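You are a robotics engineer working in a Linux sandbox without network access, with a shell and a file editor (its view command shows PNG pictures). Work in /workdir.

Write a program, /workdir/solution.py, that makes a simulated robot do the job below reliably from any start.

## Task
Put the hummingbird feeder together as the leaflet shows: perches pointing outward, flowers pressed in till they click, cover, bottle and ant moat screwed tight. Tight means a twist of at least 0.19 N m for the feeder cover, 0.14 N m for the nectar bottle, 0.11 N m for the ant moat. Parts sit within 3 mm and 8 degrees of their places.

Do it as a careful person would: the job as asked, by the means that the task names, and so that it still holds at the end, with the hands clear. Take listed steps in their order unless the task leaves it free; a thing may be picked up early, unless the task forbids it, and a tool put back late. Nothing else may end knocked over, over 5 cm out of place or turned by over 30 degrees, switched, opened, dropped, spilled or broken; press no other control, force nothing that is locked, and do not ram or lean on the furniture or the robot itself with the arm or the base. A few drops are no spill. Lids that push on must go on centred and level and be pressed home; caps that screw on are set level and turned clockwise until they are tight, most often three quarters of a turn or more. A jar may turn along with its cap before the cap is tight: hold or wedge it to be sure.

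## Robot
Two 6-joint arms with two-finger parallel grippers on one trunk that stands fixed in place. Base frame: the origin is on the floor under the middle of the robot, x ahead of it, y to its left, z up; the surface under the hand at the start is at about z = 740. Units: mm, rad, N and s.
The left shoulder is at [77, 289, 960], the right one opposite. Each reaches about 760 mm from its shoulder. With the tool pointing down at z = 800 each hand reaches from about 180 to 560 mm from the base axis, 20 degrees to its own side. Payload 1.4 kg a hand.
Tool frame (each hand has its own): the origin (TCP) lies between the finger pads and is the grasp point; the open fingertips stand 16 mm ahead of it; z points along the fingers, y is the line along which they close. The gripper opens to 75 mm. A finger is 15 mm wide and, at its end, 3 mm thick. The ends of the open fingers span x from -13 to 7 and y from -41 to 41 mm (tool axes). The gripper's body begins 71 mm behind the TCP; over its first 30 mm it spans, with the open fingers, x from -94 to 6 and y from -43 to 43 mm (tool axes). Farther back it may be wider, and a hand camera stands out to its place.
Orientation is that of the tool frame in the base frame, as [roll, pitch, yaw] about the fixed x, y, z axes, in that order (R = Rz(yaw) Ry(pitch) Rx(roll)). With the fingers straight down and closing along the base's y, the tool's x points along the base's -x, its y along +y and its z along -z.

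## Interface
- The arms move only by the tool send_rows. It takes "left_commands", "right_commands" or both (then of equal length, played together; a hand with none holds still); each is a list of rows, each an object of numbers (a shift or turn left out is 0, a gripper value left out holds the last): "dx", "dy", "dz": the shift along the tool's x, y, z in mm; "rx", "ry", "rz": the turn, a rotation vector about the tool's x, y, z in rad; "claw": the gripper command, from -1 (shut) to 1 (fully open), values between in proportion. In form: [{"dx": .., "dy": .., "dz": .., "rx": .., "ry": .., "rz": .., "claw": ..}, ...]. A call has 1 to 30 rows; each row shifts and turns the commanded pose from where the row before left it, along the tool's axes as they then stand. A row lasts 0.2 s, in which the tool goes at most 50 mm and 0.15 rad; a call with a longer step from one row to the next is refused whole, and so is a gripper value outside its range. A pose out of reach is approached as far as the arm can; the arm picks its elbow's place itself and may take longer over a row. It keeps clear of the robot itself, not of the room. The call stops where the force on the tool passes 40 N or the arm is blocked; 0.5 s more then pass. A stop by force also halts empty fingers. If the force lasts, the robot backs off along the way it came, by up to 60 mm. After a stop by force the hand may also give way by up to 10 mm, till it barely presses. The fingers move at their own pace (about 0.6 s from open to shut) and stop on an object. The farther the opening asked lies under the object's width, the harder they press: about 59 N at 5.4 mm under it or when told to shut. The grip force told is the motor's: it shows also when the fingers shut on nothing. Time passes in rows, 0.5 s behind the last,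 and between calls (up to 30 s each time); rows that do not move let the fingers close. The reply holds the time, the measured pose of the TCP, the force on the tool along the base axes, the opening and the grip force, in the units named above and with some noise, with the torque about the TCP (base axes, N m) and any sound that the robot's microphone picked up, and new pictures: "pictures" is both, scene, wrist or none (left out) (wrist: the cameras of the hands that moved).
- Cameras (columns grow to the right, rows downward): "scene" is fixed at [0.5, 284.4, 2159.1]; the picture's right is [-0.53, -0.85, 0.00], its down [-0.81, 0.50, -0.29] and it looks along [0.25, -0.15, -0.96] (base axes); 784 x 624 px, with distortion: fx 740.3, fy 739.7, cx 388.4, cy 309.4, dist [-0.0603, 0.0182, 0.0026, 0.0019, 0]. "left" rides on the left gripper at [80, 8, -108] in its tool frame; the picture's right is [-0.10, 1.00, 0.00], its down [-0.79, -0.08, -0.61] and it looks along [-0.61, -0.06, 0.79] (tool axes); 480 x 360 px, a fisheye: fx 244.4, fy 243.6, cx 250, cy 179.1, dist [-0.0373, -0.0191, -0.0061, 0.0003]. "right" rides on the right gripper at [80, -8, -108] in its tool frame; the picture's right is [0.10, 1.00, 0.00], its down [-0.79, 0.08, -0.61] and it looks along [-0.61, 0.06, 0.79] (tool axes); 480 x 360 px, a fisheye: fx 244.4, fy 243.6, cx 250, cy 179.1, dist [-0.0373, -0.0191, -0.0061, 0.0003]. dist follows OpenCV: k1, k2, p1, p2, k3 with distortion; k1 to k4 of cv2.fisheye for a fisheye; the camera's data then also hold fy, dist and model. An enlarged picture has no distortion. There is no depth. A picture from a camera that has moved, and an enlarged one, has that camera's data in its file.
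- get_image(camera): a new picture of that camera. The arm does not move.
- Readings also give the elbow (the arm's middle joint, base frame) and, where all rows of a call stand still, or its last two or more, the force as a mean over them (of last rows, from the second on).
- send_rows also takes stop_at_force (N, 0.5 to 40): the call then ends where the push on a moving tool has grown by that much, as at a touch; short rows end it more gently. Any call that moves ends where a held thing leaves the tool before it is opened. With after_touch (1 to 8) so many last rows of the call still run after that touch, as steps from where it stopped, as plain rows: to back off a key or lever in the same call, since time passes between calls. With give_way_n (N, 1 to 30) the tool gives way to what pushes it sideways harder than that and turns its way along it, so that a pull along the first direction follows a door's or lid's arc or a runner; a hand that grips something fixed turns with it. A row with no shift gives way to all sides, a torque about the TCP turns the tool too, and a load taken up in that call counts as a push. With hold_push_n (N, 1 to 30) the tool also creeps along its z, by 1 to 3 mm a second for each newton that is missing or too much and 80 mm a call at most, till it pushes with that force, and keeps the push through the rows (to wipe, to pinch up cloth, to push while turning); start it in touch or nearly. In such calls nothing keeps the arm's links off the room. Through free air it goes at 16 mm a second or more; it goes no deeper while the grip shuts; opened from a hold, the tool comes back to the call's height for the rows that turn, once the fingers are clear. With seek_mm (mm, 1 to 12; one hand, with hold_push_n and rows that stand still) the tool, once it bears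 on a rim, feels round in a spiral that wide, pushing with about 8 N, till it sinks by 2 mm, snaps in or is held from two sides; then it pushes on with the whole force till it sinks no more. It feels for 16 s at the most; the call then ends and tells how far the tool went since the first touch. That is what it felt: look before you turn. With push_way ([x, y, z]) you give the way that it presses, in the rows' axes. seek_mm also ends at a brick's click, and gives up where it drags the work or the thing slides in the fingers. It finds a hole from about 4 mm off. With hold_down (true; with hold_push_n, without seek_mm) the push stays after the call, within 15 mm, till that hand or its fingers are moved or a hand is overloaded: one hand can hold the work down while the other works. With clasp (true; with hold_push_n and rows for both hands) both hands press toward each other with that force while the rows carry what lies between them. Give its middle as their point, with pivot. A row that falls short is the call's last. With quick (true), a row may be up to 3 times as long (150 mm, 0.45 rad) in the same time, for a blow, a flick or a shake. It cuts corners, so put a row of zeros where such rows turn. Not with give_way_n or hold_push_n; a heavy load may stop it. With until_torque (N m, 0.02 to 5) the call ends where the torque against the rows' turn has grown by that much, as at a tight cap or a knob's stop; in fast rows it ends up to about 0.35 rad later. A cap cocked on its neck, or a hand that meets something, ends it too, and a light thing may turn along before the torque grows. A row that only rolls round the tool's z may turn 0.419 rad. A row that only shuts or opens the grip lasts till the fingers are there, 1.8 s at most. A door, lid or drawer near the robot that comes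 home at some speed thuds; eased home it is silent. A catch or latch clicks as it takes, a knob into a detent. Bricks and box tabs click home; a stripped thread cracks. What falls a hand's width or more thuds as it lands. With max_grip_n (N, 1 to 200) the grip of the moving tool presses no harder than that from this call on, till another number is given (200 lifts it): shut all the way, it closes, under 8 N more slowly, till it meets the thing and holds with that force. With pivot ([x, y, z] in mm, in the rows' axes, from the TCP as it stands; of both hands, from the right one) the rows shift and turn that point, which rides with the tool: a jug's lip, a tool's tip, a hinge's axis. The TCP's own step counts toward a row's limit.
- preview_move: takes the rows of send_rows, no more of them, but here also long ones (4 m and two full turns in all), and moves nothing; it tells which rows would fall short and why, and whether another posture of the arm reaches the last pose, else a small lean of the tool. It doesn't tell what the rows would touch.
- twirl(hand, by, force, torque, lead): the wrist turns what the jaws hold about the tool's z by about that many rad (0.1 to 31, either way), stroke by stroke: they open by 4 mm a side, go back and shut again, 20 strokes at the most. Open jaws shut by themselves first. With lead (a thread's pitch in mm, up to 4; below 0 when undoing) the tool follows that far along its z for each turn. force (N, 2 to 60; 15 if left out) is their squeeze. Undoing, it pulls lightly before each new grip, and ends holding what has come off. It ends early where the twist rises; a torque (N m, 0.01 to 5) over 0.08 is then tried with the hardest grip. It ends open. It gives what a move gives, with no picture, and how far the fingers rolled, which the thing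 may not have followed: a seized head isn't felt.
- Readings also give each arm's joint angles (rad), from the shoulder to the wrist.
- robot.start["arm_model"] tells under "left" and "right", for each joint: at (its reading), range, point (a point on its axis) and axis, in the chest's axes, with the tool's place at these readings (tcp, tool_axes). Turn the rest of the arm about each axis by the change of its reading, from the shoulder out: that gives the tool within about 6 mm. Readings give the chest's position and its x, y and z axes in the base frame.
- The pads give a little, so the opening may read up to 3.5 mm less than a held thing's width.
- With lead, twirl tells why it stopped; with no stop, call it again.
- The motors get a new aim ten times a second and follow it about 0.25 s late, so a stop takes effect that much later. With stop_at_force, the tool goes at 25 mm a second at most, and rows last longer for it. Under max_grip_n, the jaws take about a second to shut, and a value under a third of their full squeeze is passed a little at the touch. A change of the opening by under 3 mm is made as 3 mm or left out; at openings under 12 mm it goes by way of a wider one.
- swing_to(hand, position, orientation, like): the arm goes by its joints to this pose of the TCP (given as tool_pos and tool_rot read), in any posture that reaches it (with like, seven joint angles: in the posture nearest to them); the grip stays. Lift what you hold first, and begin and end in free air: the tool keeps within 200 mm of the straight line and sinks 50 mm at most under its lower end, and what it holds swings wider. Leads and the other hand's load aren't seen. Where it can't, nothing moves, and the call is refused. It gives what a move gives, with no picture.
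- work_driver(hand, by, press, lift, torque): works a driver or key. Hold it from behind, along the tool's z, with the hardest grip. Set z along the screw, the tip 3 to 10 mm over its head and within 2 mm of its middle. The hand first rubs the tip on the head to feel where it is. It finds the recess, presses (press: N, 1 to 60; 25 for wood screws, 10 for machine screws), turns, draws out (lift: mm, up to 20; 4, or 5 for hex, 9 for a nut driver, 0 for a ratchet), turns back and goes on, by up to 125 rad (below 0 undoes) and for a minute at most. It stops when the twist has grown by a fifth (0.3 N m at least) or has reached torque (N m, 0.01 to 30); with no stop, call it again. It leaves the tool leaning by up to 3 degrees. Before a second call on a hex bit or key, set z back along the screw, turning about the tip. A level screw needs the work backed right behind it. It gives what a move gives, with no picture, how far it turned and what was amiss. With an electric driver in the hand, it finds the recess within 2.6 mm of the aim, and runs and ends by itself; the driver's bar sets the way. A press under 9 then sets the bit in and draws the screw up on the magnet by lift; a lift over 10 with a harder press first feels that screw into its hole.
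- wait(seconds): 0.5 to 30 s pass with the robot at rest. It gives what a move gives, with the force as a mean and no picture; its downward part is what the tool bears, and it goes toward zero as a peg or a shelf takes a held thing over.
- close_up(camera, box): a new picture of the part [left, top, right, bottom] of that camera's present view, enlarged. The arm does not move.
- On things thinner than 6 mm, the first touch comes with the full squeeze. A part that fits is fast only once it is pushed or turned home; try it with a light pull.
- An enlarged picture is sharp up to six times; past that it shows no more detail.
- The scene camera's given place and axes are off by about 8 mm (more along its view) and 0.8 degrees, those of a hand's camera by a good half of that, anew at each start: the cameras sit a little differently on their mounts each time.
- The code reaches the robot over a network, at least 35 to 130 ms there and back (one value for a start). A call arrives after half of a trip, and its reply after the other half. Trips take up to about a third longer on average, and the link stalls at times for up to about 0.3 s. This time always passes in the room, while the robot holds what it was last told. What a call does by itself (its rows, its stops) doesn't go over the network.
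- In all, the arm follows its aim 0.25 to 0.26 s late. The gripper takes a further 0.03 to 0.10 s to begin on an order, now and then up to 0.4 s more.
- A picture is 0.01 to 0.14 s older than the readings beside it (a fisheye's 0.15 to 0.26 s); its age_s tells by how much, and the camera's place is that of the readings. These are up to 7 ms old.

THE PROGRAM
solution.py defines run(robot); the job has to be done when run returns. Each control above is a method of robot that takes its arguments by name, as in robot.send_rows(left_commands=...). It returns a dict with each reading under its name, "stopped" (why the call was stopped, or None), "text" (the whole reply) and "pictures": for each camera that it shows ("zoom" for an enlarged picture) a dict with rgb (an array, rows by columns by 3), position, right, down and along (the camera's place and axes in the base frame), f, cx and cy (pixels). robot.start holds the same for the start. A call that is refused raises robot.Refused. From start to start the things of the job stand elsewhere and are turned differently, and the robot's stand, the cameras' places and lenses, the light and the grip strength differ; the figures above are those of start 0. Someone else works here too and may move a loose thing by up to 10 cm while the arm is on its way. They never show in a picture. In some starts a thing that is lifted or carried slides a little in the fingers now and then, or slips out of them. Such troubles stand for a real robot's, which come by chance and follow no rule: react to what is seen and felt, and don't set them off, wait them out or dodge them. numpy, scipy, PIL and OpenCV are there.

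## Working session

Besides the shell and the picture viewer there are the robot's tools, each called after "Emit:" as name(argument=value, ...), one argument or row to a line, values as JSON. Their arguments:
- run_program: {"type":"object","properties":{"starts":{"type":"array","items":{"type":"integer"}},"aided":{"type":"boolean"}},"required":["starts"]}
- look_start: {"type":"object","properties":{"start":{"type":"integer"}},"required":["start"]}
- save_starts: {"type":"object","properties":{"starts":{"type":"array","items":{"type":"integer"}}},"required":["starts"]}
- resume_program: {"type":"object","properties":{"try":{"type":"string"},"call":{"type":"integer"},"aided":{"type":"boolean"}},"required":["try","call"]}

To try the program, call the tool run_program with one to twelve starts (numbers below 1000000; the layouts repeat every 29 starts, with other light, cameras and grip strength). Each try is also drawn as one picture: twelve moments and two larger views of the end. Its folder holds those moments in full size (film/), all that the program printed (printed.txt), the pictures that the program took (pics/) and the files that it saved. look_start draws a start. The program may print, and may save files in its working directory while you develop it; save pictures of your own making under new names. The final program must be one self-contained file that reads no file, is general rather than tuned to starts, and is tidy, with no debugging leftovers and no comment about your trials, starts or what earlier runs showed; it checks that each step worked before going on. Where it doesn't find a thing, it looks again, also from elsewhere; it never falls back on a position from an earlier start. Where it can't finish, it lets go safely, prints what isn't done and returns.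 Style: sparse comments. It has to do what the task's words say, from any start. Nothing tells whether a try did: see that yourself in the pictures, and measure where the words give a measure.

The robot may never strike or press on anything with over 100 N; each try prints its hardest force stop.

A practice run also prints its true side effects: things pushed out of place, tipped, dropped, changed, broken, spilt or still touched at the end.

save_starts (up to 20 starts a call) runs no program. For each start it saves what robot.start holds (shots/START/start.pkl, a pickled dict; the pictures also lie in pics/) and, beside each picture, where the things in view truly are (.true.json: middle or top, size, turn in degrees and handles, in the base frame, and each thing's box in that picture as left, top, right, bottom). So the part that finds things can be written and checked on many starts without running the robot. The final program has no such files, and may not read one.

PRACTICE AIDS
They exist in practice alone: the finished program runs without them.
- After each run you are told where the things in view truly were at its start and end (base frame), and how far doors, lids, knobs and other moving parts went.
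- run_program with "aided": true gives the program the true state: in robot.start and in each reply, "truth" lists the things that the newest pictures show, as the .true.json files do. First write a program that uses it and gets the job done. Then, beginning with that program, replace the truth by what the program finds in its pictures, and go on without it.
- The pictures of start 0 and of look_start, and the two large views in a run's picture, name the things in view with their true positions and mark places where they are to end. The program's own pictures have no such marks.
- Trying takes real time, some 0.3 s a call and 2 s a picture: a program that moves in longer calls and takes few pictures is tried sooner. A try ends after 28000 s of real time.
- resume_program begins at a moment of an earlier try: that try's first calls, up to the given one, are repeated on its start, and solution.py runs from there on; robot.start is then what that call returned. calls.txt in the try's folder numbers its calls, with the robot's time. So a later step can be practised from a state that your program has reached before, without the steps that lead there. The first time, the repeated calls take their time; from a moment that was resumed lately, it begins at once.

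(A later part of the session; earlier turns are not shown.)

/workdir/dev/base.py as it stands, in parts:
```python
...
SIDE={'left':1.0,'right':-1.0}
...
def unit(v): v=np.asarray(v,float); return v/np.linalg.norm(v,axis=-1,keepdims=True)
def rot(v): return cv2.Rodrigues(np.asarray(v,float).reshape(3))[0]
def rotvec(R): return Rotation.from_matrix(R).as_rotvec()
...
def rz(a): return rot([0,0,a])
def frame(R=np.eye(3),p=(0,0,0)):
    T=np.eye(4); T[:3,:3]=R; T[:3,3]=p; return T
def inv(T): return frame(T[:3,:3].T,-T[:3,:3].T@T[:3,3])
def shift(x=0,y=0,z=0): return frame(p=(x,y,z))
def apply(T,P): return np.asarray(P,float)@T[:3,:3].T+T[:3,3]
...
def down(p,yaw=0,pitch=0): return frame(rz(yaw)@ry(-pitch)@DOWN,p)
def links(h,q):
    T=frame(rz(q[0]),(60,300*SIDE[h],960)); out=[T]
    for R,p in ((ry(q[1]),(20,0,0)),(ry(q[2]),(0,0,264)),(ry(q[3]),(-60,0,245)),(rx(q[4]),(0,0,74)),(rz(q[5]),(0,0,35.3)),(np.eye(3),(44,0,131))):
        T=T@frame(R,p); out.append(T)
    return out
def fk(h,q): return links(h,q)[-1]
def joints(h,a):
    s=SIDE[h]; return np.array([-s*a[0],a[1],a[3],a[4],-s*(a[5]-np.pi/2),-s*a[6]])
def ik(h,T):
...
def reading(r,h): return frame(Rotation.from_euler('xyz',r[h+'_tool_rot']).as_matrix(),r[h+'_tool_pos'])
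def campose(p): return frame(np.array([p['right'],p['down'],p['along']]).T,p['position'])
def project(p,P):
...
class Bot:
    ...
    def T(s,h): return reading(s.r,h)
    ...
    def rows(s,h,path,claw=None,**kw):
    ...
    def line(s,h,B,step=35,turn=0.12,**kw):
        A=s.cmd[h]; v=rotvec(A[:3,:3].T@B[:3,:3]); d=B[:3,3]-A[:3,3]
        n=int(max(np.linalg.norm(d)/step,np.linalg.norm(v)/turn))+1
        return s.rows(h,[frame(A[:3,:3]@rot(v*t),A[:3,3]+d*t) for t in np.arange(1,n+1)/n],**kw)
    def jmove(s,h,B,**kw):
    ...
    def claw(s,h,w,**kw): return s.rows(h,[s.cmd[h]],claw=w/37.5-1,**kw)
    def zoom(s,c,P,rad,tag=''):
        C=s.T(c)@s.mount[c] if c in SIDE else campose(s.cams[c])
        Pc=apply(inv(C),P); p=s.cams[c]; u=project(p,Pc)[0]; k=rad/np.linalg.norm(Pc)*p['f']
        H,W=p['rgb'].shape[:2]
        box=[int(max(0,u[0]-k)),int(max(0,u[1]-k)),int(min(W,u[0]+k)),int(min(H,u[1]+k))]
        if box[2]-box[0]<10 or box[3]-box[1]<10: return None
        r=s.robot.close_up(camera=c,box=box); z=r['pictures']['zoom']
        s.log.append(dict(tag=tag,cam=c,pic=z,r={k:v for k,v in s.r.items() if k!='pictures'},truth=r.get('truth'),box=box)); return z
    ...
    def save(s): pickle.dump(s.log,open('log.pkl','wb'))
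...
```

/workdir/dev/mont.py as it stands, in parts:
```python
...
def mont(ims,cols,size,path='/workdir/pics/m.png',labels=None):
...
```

```bash
cd /workdir/dev; python3 - <<'E'
from base import *
for s in (8,18):
    D=pickle.load(open(f'cal{s}.pkl','rb'))
    for h in SIDE:
        O=[o for o in D if o['h']==h]
        M=np.array([inv(fk(h,joints(h,o['r'][h+'_joint angles'])))@reading(o['r'],h) for o in O]); print(s,h,'fk->read',M[:,:3,3].mean(0),M[:,:3,3].std(0))
for s in range(12):
    st=pickle.load(open(f'../shots/{s}/start.pkl','rb'))
    print(s,*[((inv(reading(st,h))@campose(st['pictures'][h]))[:3,3],(inv(fk(h,joints(h,st[h+'_joint angles'])))@reading(st,h))[:3,3]) for h in SIDE],st['pictures']['left']['f'],st['pictures']['right']['f'],st['pictures']['left']['cx'])
E
cat > g3.py <<'E'
from base import *
from scipy.optimize import least_squares
MASS=[(2,1.2,(0,0,132)),(3,1.0,(-50,0,125)),(4,.45,(0,0,60)),(5,.4,(0,0,20)),(6,.75,(5,0,40))]
AX=[2,1,1,1,0,2]
def grav(h,q):
    Ls=links(h,q); tau=np.zeros(6)
    for k,m,c in MASS:
        p=apply(Ls[k-1],c)
        for j in range(k): tau[j]+=Ls[j][:3,AX[j]]@np.cross(p-Ls[j][:3,3],[0,0,-9.81*m])/1000
    return tau
def E(x): return frame(rot(x[3:]/57.3),x[:3])
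for s in (8,10,18,2):
    D=pickle.load(open(f'cal{s}.pkl','rb'))
    M0={h:np.median([inv(reading(o['r'],h))@o['C'] for o in D if o['h']==h],0) for h in SIDE}
    for h in SIDE: M0[h][:3,:3]=Rotation.from_matrix(M0[h][:3,:3]).as_matrix()
    for o in D: o['q']=ik(o['h'],o['C']@inv(M0[o['h']])); o['g']=grav(o['h'],o['q'])
    W0={}
    for n in ('basin','cover'):
        o=[o for o in D if o['name']==n][0]; Wd=o['C']@o['T']; a=np.arctan2(Wd[1,0],Wd[0,0]); c=np.array(o['truth']['centre']); W0[n]=frame(rz(a),(c[0],c[1],740))
    for mode in ('off','off+grav','off+grav+base'):
        def res(x,full=False):
            out=[]
            for o in D:
                k=0 if o['h']=='left' else 24; y=x[k:k+24]; w=x[48:51] if o['name']=='basin' else x[51:54]
                Wd=shift(w[0],w[1],0)@W0[o['name']]@frame(rz(w[2]/57.3))
                C=fk(o['h'],o['q']+(y[:6]+y[12:18]*o['g'])/57.3); B=shift(60,300*SIDE[o['h']],960); C=B@E(y[18:24])@inv(B)@C@M0[o['h']]@E(y[6:12])
                P=C@o['T']; out.append(np.r_[P[:3,3]-Wd[:3,3],np.degrees(rotvec(P[:3,:3]@Wd[:3,:3].T))*4])
            if full: return np.array(out)
            pr=np.r_[[3]*6,[5]*3,[.6]*3,[1. if 'grav' in mode else 1e-4]*6,[5 if 'base' in mode else 1e-4]*3,[1 if 'base' in mode else 1e-4]*3]
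            return np.r_[np.ravel(out),x/np.r_[pr,pr,6,6,50,.5,.5,50]]
        x=least_squares(res,np.zeros(54),loss='soft_l1').x; r=res(x,True); r[:,3:]/=4
        print(s,mode,'rms',np.sqrt((r**2).mean(0)),'max',abs(r).max(0))
        if mode=='off+grav':
            for k in (0,24): print('    off',x[k:k+6],'mount',x[k+6:k+12],'grav',x[k+12:k+18])
            print('    obj',x[48:])
E
python3 g3.py
```

```text
8 left fk->read [-0.1  -0.01 -0.01] [0.3  0.24 0.3 ]
8 right fk->read [-0.04  0.01 -0.02] [0.24 0.25 0.24]
18 left fk->read [-0.05  0.08  0.07] [0.26 0.35 0.27]
18 right fk->read [-0.05  0.03 -0.09] [0.28 0.25 0.31]
0 (array([  78.62,    7.45, -108.06]), array([-0.17, -0.18, -0.3 ])) (array([  79.56,   -7.58, -109.13]), array([-0.4 , -0.11, -0.35])) 244.4 244.4 250.0
1 (array([  79.27,    9.24, -108.  ]), array([ 0.29,  0.16, -0.04])) (array([  80.46,   -7.4 , -109.29]), array([0.36, 0.39, 0.19])) 244.4 244.4 250.0
2 (array([  79.33,    7.03, -108.02]), array([-0.12,  0.09, -0.03])) (array([  79.2 ,   -7.61, -108.89]), array([-0.17, -0.04, -0.06])) 244.4 244.4 250.0
3 (array([  79. ,    8.2, -108.1]), array([ 0.01, -0.07, -0.13])) (array([  79.77,   -7.24, -108.61]), array([ 0.02, -0.18, -0.01])) 244.4 244.4 250.0
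4 (array([  78.64,    7.94, -108.05]), array([-0.01, -0.06,  0.05])) (array([  79.85,   -7.09, -108.98]), array([ 0.32,  0.09, -0.15])) 244.4 244.4 250.0
5 (array([  81.11,    8.02, -108.09]), array([-0.18, -0.  ,  0.07])) (array([  79.11,   -8.48, -107.96]), array([ 0.39, -0.3 ,  0.53])) 244.4 244.4 250.0
6 (array([  79.47,    8.79, -108.23]), array([ 0.28,  0.32, -0.09])) (array([  80.25,   -7.43, -109.17]), array([0.  , 0.05, 0.17])) 244.4 244.4 250.0
7 (array([  79.91,    7.53, -107.5 ]), array([0.24, 0.03, 0.1 ])) (array([  79.8 ,   -8.2 , -108.89]), array([ 0.2 ,  0.06, -0.  ])) 244.4 244.4 250.0
8 (array([  79.63,    8.86, -108.22]), array([ 0.2 , -0.01,  0.23])) (array([  80.61,   -7.75, -109.06]), array([ 0.02, -0.1 , -0.22])) 244.4 244.4 250.0
9 (array([  78.86,    8.69, -108.01]), array([ 0.17, -0.32, -0.06])) (array([  80.34,   -7.07, -109.39]), array([-0.15,  0.09, -0.37])) 244.4 244.4 250.0
10 (array([  80.63,    8.37, -108.09]), array([0.32, 0.1 , 0.27])) (array([  80.28,   -8.26, -108.89]), array([-0.23,  0.01,  0.11])) 244.4 244.4 250.0
11 (array([  78.72,    8.23, -108.  ]), array([ 0.03, -0.12,  0.12])) (array([  79.64,   -7.08, -108.88]), array([ 0.24, -0.41,  0.05])) 244.4 244.4 250.0
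8 off rms [1.14 1.03 0.63 0.27 0.25 0.15] max [2.56 2.39 1.56 0.78 0.71 0.31]
8 off+grav rms [0.84 1.08 0.7  0.25 0.17 0.15] max [2.14 2.41 2.08 0.53 0.49 0.31]
    off [ 0.7   0.27 -0.54  2.51 -1.49  2.01] mount [ 1.29  1.47 -1.92  0.07 -0.28 -0.17] grav [-0.    0.01  0.07  0.48  0.02  0.05]
    off [ 1.14 -0.34  0.68 -0.99  0.92  0.88] mount [ 6.26 -3.27 -4.87  0.36 -0.01 -0.11] grav [ 0.    0.02 -0.04  0.58 -0.    0.16]
    obj [ 2.01  9.45 -1.09  0.06  5.25  0.39]
8 off+grav+base rms [0.73 0.86 0.63 0.12 0.12 0.13] max [1.84 1.83 1.76 0.39 0.3  0.26]
10 off rms [1.02 0.87 0.72 0.21 0.28 0.15] max [2.56 2.23 1.8  0.71 0.76 0.37]
10 off+grav rms [0.68 0.76 0.67 0.21 0.2  0.15] max [1.85 1.81 1.84 0.57 0.53 0.36]
    off [ 0.36 -0.97 -0.3  -1.23  0.27 -0.64] mount [-2.55 -0.64  4.06 -0.3  -0.13 -0.04] grav [0.   0.05 0.28 0.26 0.15 0.12]
    off [-0.59 -0.32  0.3   0.06 -0.71  2.45] mount [-0.33  1.4  11.27  0.08 -0.4  -0.16] grav [-0.    0.02  0.03  0.57  0.41 -0.03]
    obj [ 5.23  3.07  0.88 -2.33 -0.18 -2.72]
10 off+grav+base rms [0.61 0.67 0.49 0.15 0.17 0.14] max [1.7  1.6  1.09 0.59 0.48 0.36]
18 off rms [1.13 0.99 1.03 0.31 0.4  0.16] max [3.66 2.33 2.34 0.84 1.05 0.45]
18 off+grav rms [0.86 1.01 0.94 0.3  0.23 0.15] max [2.04 3.54 2.4  0.81 0.59 0.42]
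    off [ 1.12 -1.06 -0.35 -1.11  0.4  -3.91] mount [-1.91 -0.37  1.7  -0.55 -0.05 -0.09] grav [ 0.    0.05  0.33  0.12 -0.04  0.05]
    off [ 0.45 -1.12  1.19 -2.01  0.49 -0.39] mount [-0.35  8.62 -0.16 -0.03 -0.4  -0.29] grav [-0.    0.08 -0.06  0.68  0.33 -0.1 ]
    obj [6.84 2.71 4.69 2.54 0.12 0.82]
18 off+grav+base rms [0.57 0.73 0.48 0.12 0.13 0.13] max [1.18 1.57 1.04 0.28 0.39 0.26]
2 off rms [0.88 1.16 0.76 0.28 0.32 0.19] max [2.08 3.17 2.52 0.77 0.82 0.47]
2 off+grav rms [0.67 1.27 0.71 0.29 0.2  0.18] max [1.56 4.34 1.91 0.91 0.5  0.48]
    off [-1.79 -0.69  0.23 -2.7  -2.27 -2.53] mount [-2.86 -1.36 -3.88 -0.18  0.08  0.05] grav [-0.    0.04  0.06  0.26  0.47 -0.01]
    off [-1.02 -0.49  1.23  0.15  1.34  0.1 ] mount [ 0.8  -1.08 -3.68 -0.33  0.26  0.17] grav [-0.    0.04 -0.09  0.64 -0.34 -0.13]
    obj [  7.28 -13.19   0.2   -2.6   -6.82  -1.19]
2 off+grav+base rms [0.53 0.84 0.42 0.11 0.12 0.15] max [1.29 1.99 1.18 0.27 0.38 0.33]
```

```bash
cd /workdir; cat > solution.py <<'E'
import sys; sys.path.insert(0,'/workdir/dev')
from base import *
def run(robot):
    b=Bot(robot); d=np.radians
    def go(h,T):
        b.cmd[h]=b.T(h); b.jmove(h,T); b.rows(h,[T]*4)
    go('left',down((230,520,1000)))
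    h='right'; cam=b.cams['scene']['position']; P=np.array([560,-200,1020.]); v=unit(P-cam)
    z=unit(np.array([1,0.2,0])-v*(v@[1,0.2,0]))
    for roll,w in ((0,75),(90,75),(90,20),(-90,20),(0,20),(45,75)):
        R=np.c_[v,np.cross(z,v),z]@rz(d(roll)); T=frame(R,P); print(ik(h,T))
        go(h,T); b.claw(h,w); b.rows(h,[T]*3)
        b.zoom('scene',apply(T,(-20,0,-100)),170,'grip'); b.zoom('scene',apply(T,(-10,0,-15)),60,'tip')
    b.save()
E
```

```text
(no output)
```

Emit:
run_program(
  starts=[1],
  aided=true,
)

```text
start 1: the program crashed; ended at 10 s after 9 calls; force stops 0; side effects: none; picture: runs/009_start1/film.png
truly, at the start (base frame, mm): feeder basin middle [540.0, -44.0, 754.0], turned -79.0 degrees; perch middle [387.0, 34.0, 746.0], turned -84.0 degrees; perch middle [340.0, 139.0, 746.0], turned -39.0 degrees; perch middle [581.0, 466.0, 746.0], turned 72.0 degrees; perch middle [328.0, -68.0, 746.0], turned 144.0 degrees; perch middle [621.0, 138.0, 746.0], turned 39.0 degrees; feeder cover middle [390.0, -247.0, 756.0], turned -70.0 degrees; feeding flower middle [368.0, 414.0, 750.0], turned -27.0 degrees; feeding flower middle [410.0, 189.0, 762.0], turned -44.0 degrees; feeding flower middle [408.0, -86.0, 750.0], turned -88.0 degrees; feeding flower middle [340.0, 260.0, 750.0], turned -147.0 degrees; feeding flower middle [522.0, -178.0, 750.0], turned 88.0 degrees; nectar bottle middle [694.0, -297.0, 768.0], turned 33.0 degrees; ant moat middle [502.0, -474.0, 762.0], turned -124.0 degrees; drying board middle [450.0, 240.0, 750.0], turned -90.0 degrees; bottle block middle [599.0, -362.0, 755.0], turned -83.0 degrees
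truly, at the end (base frame, mm): feeder basin middle [540.0, -44.0, 754.0], turned -79.0 degrees; perch middle [387.0, 34.0, 746.0], turned -84.0 degrees; perch middle [340.0, 139.0, 746.0], turned -39.0 degrees; perch middle [581.0, 466.0, 746.0], turned 72.0 degrees; perch middle [328.0, -68.0, 746.0], turned 144.0 degrees; perch middle [621.0, 138.0, 746.0], turned 39.0 degrees; feeder cover middle [390.0, -247.0, 756.0], turned -70.0 degrees; feeding flower middle [368.0, 414.0, 750.0], turned -27.0 degrees; feeding flower middle [410.0, 189.0, 762.0], turned -44.0 degrees; feeding flower middle [408.0, -86.0, 750.0], turned -88.0 degrees; feeding flower middle [340.0, 260.0, 750.0], turned -147.0 degrees; feeding flower middle [522.0, -178.0, 750.0], turned 88.0 degrees; nectar bottle middle [694.0, -297.0, 768.0], turned 33.0 degrees; ant moat middle [502.0, -474.0, 762.0], turned -124.0 degrees; bottle block middle [599.0, -362.0, 755.0], turned -83.0 degrees; leaflet middle [804.0, -84.0, 873.0], turned -83.0 degrees
[ 0.19  0.42  2.38 -1.52 -0.1  -0.29]
None
NOIK [ 0.19  0.42  2.37 -1.51 -0.09 -0.28] None
Traceback (most recent call last):
  File "solution.py", line 12, in run
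    go(h,T); b.claw(h,w); b.rows(h,[T]*3)
    ~~^^^^^
  File "solution.py", line 6, in go
    b.cmd[h]=b.T(h); b.jmove(h,T); b.rows(h,[T]*4)
                                   ~~~~~~^^^^^^^^^
  File "/workdir/dev/base.py", line 63, in rows
    s.r=s.robot.send_rows(**{h+'_commands':rows[i:i+30]},**kw)
        ~~~~~~~~~~~~~~~~~^^^^^^^^^^^^^^^^^^^^^^^^^^^^^^^^^^^^^
Refused: row 1 steps farther than a row can; nothing moved
```

```bash
cd /workdir/dev; python3 - <<'E'
from base import *; from mont import mont
L=pickle.load(open('../runs/009_start1/log.pkl','rb'))
ims=[]
for l in L:
    p=l['pic']; T=inv(campose(p))@reading(l['r'],'right'); im=(255*(p['rgb']/255.)**0.55).astype(np.uint8).copy()
    u=project(p,apply(T,[[0,0,0],[20,0,0],[0,20,0],[0,0,20]])).astype(int)
    for k,c in zip((1,2,3),((255,0,0),(0,255,0),(0,0,255))): cv2.line(im,tuple(u[0]),tuple(u[k]),c,1)
    ims.append(im); print(round(p['f']/T[2,3],3),end=' ')
mont([ims[i] for i in (0,2,6,10)],2,(784,630))
mont([ims[i] for i in (3,5,7,9)],2,(784,630),'/workdir/pics/m2.png')
ims=[]
for s in (8,10,18,2):
    ims+=[(255*(l['pic']['rgb']/255.)**0.7).astype(np.uint8) for l in pickle.load(open(f'../runs/008_start{s}/log.pkl','rb')) if l['tag']=='finger']
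mont([ims[i] for i in (0,2,4,9,12,15,16,20)],4,400,'/workdir/pics/m3.png')
E
```

```text
Traceback (most recent call last):
  File "<stdin>", line 2, in <module>
FileNotFoundError: [Errno 2] No such file or directory: '../runs/009_start1/log.pkl'
```

View /workdir/pics/m.png

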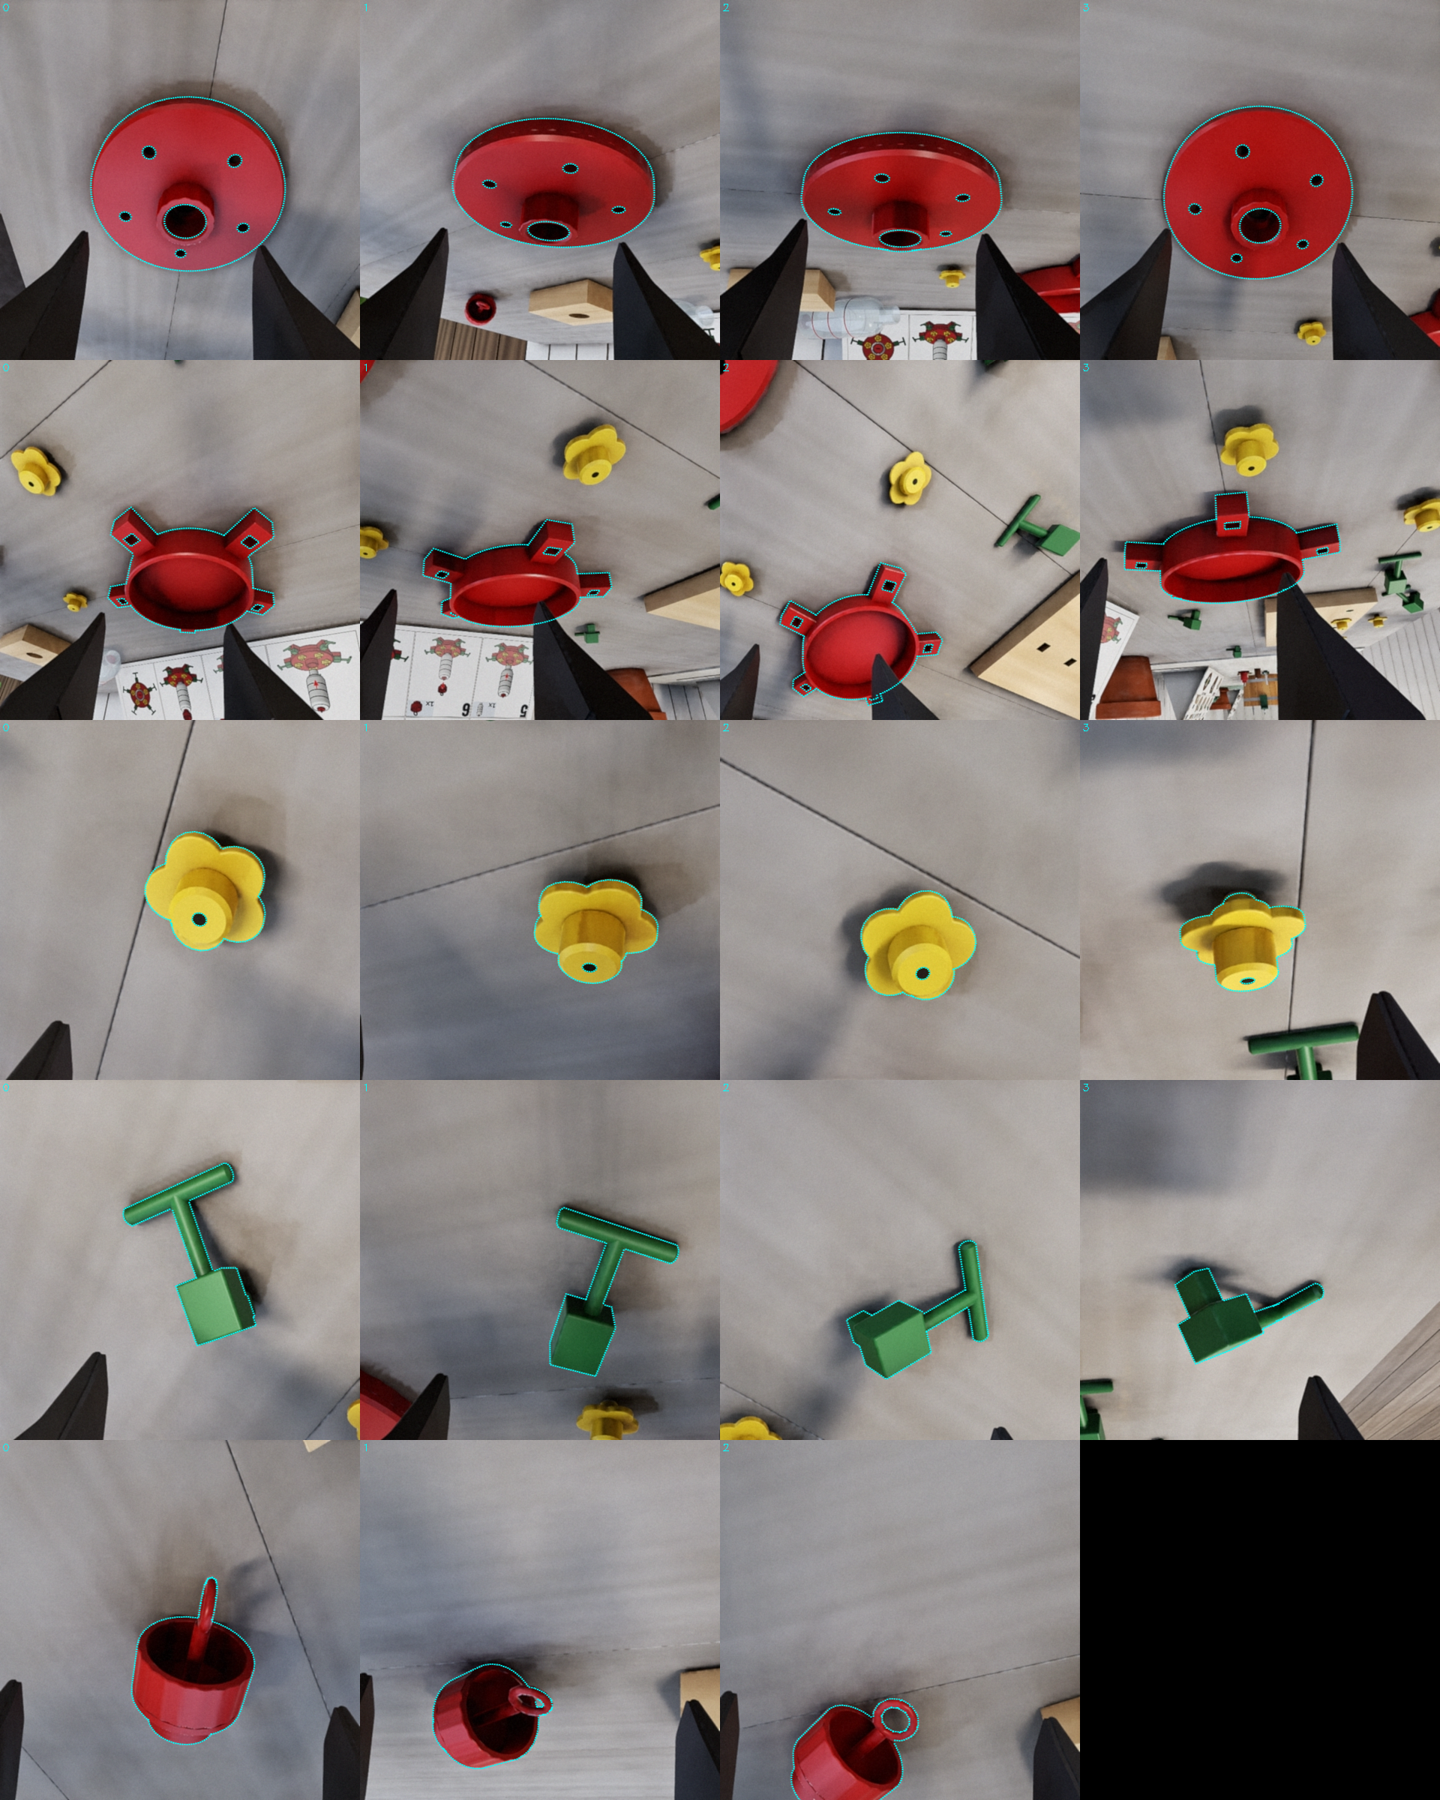

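View /workdir/pics/m2.png

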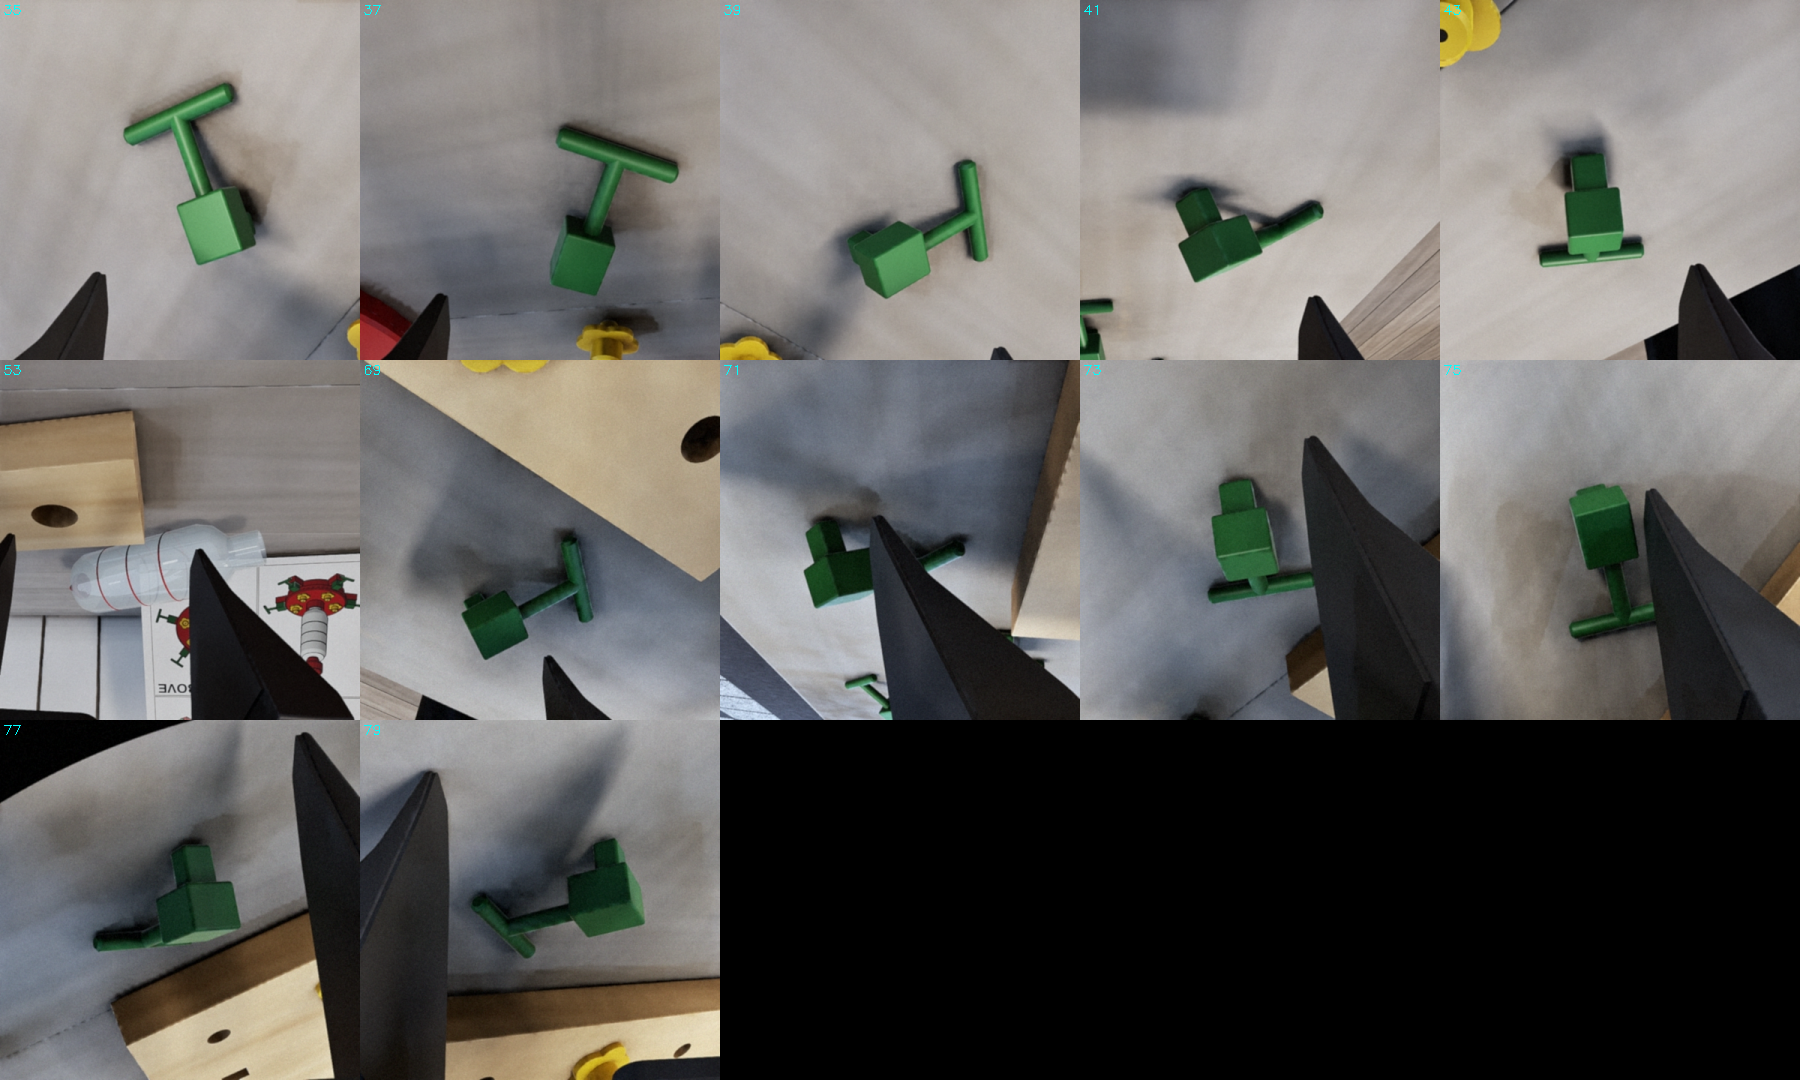

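View /workdir/pics/m3.png

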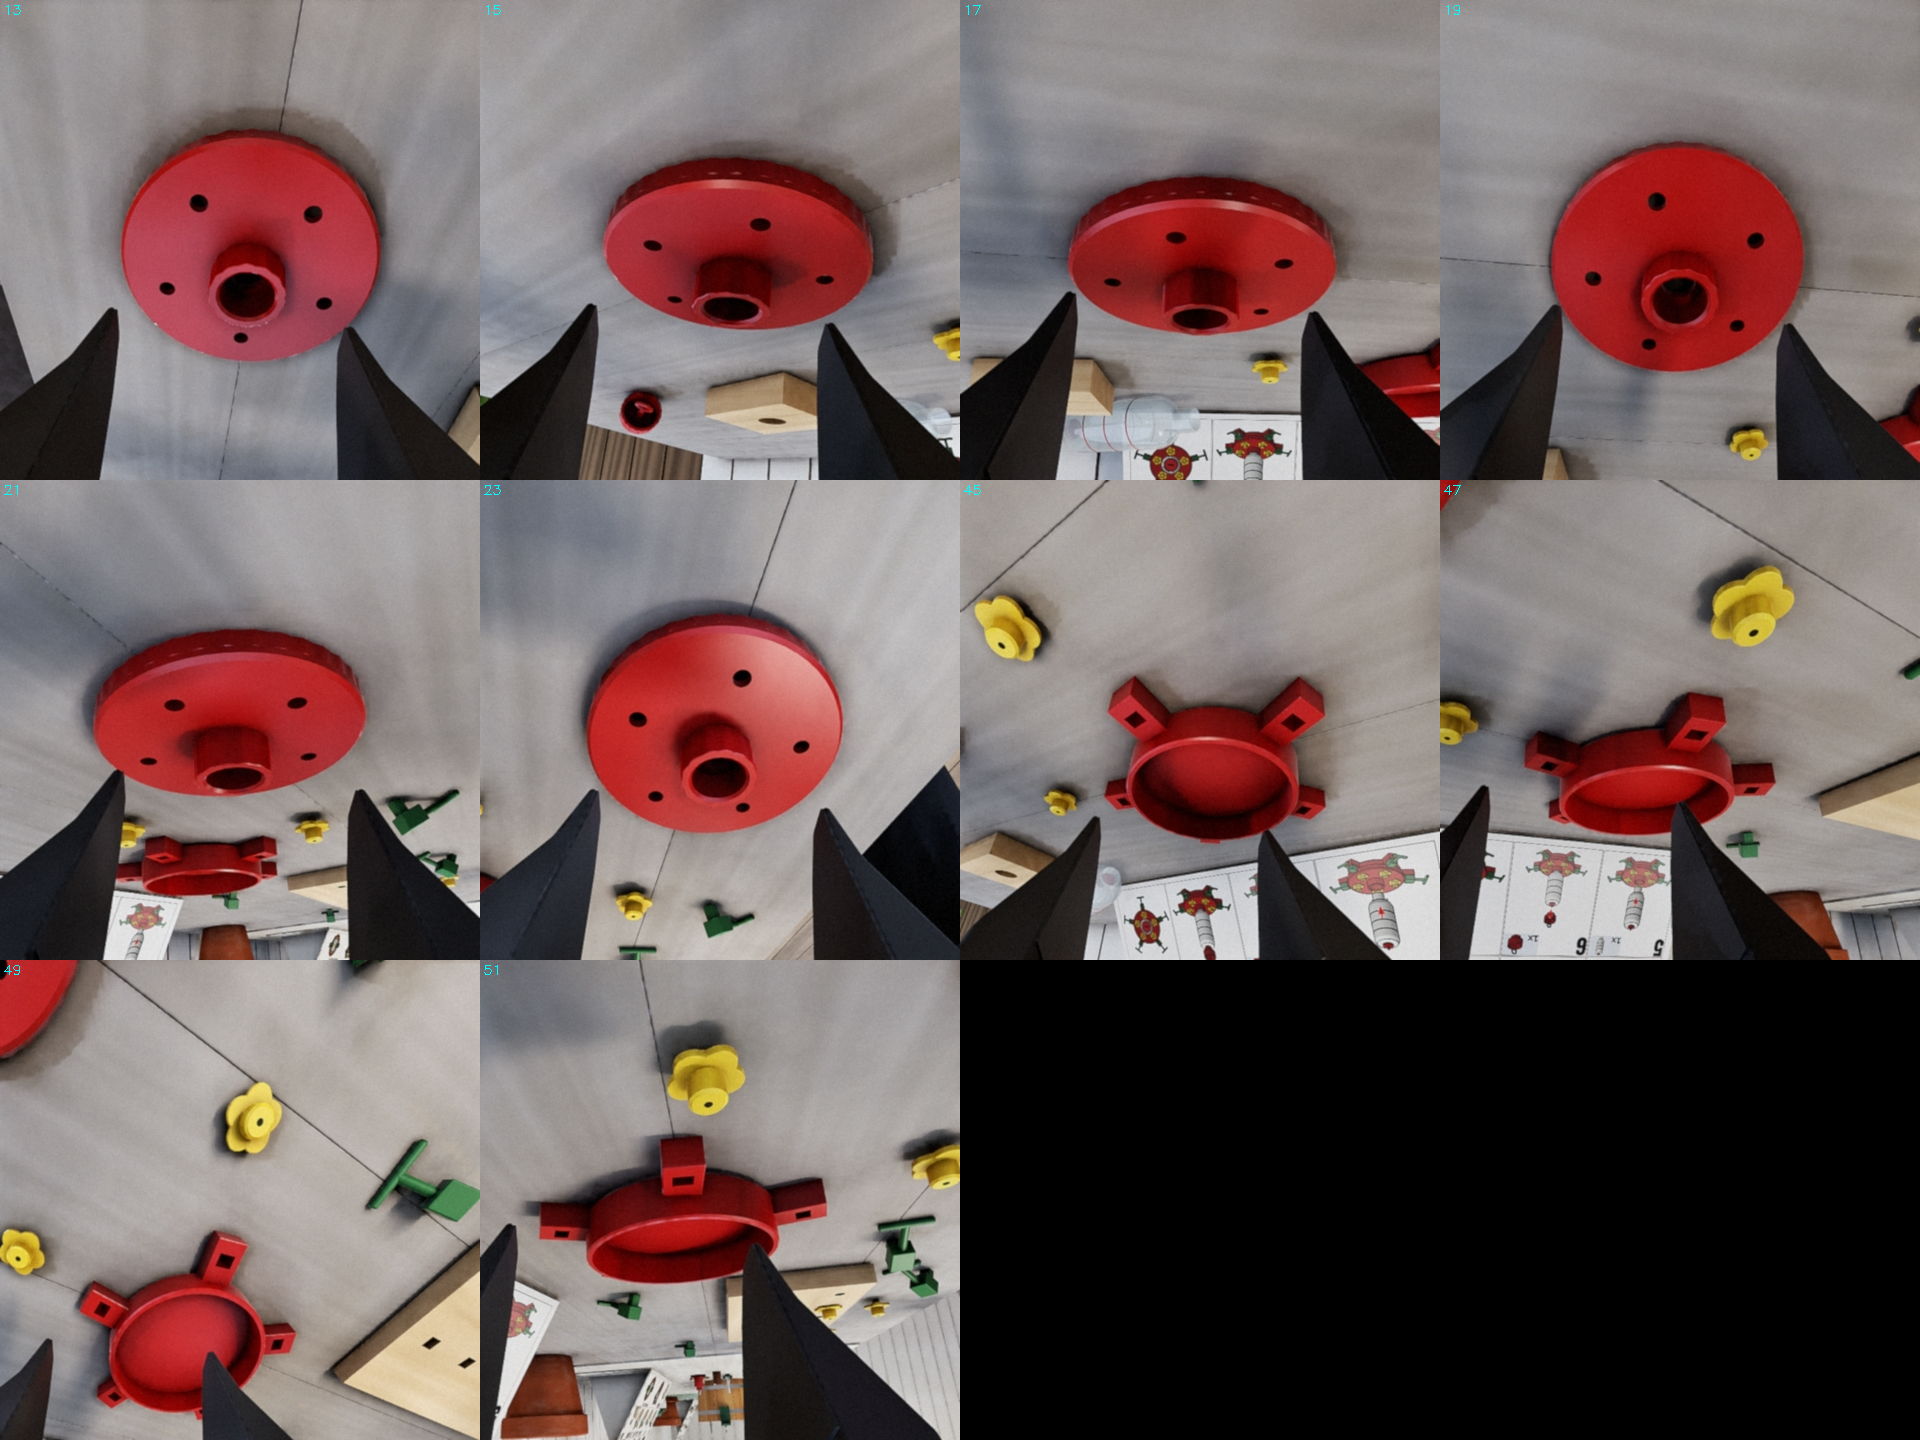

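```bash
cd /workdir; python3 - <<'E'
s=open('solution.py').read()
old=s[s.index("    h='right'; cam"):s.index("    for roll,w in")]
new='''    h='right'; cam=b.cams['scene']['position']
    for P in [np.array([x,y,zz]) for zz in (1150,1200,1250,1100) for x in (550,600,500) for y in (-150,-250)]:
        v=unit(P-cam); a=np.array([P[0]-60,P[1]+300,0]); z=unit(a-v*(v@a))
        if all(ik(h,frame(np.c_[v,np.cross(z,v),z]@rz(d(r)),P)) is not None for r in (-95,0,95)): break
'''
open('solution.py','w').write(s.replace(old,new))
E
cat > dev/v1.py <<'E'
from base import *; from mont import mont
import glob
L=pickle.load(open(sorted(glob.glob('../runs/*'))[-1]+'/log.pkl','rb'))
ims=[]
for l in L:
    p=l['pic']; T=inv(campose(p))@reading(l['r'],'right'); im=(255*(p['rgb']/255.)**0.55).astype(np.uint8).copy()
    u=project(p,apply(T,[[0,0,0],[20,0,0],[0,20,0],[0,0,20]])).astype(int)
    for k,c in zip((1,2,3),((255,0,0),(0,255,0),(0,0,255))): cv2.line(im,tuple(map(int,u[0])),tuple(map(int,u[k])),c,1)
    ims.append(im); print(round(p['f']/T[2,3],3),end=' ')
mont([ims[i] for i in (0,2,5,9)],2,(784,630))
ims=[]
for s in (8,10,18,2):
    ims+=[(255*(l['pic']['rgb']/255.)**0.7).astype(np.uint8) for l in pickle.load(open(f'../runs/008_start{s}/log.pkl','rb')) if l['tag']=='finger']
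mont([ims[i] for i in (0,2,4,9,15,20)],3,400,'/workdir/pics/m3.png')
E
```

```text
(no output)
```

Emit:
run_program(
  starts=[1],
  aided=true,
)

```text
start 1: the program ran to its end; ended at 41 s after 38 calls; force stops 0; side effects: none; picture: runs/010_start1/film.png
truly, at the start (base frame, mm): feeder basin middle [540.0, -44.0, 754.0], turned -79.0 degrees; perch middle [387.0, 34.0, 746.0], turned -84.0 degrees; perch middle [340.0, 139.0, 746.0], turned -39.0 degrees; perch middle [581.0, 466.0, 746.0], turned 72.0 degrees; perch middle [328.0, -68.0, 746.0], turned 144.0 degrees; perch middle [621.0, 138.0, 746.0], turned 39.0 degrees; feeder cover middle [390.0, -247.0, 756.0], turned -70.0 degrees; feeding flower middle [368.0, 414.0, 750.0], turned -27.0 degrees; feeding flower middle [410.0, 189.0, 762.0], turned -44.0 degrees; feeding flower middle [408.0, -86.0, 750.0], turned -88.0 degrees; feeding flower middle [340.0, 260.0, 750.0], turned -147.0 degrees; feeding flower middle [522.0, -178.0, 750.0], turned 88.0 degrees; nectar bottle middle [694.0, -297.0, 768.0], turned 33.0 degrees; ant moat middle [502.0, -474.0, 762.0], turned -124.0 degrees; drying board middle [450.0, 240.0, 750.0], turned -90.0 degrees; bottle block middle [599.0, -362.0, 755.0], turned -83.0 degrees
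truly, at the end (base frame, mm): feeder basin middle [540.0, -44.0, 754.0], turned -79.0 degrees; perch middle [387.0, 34.0, 746.0], turned -84.0 degrees; perch middle [340.0, 139.0, 746.0], turned -39.0 degrees; perch middle [581.0, 466.0, 746.0], turned 72.0 degrees; perch middle [328.0, -68.0, 746.0], turned 144.0 degrees; perch middle [621.0, 138.0, 746.0], turned 39.0 degrees; feeder cover middle [390.0, -247.0, 756.0], turned -70.0 degrees; feeding flower middle [368.0, 414.0, 750.0], turned -27.0 degrees; feeding flower middle [410.0, 189.0, 762.0], turned -44.0 degrees; feeding flower middle [408.0, -86.0, 750.0], turned -88.0 degrees; feeding flower middle [340.0, 260.0, 750.0], turned -147.0 degrees; feeding flower middle [522.0, -178.0, 750.0], turned 88.0 degrees; nectar bottle middle [694.0, -297.0, 768.0], turned 33.0 degrees; ant moat middle [502.0, -474.0, 762.0], turned -124.0 degrees; leaflet middle [804.0, -84.0, 873.0], turned -83.0 degrees; drying board middle [450.0, 240.0, 750.0], turned -90.0 degrees
[ 0.29  0.09  2.17 -1.   -0.12 -0.31]
[ 0.13  0.2   2.15 -1.1  -0.26  1.31]
[ 0.13  0.2   2.15 -1.1  -0.26  1.31]
[ 0.37  0.25  2.22 -1.21 -0.04 -1.9 ]
[ 0.29  0.09  2.17 -1.   -0.12 -0.31]
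[ 0.19  0.11  2.15 -1.01 -0.21  0.51]
```

```bash
cd /workdir/dev; python3 v1.py
```

```text
1.866 5.262 1.922 5.377 1.918 5.366 1.925 5.36 1.878 5.298 1.887 5.363 
```

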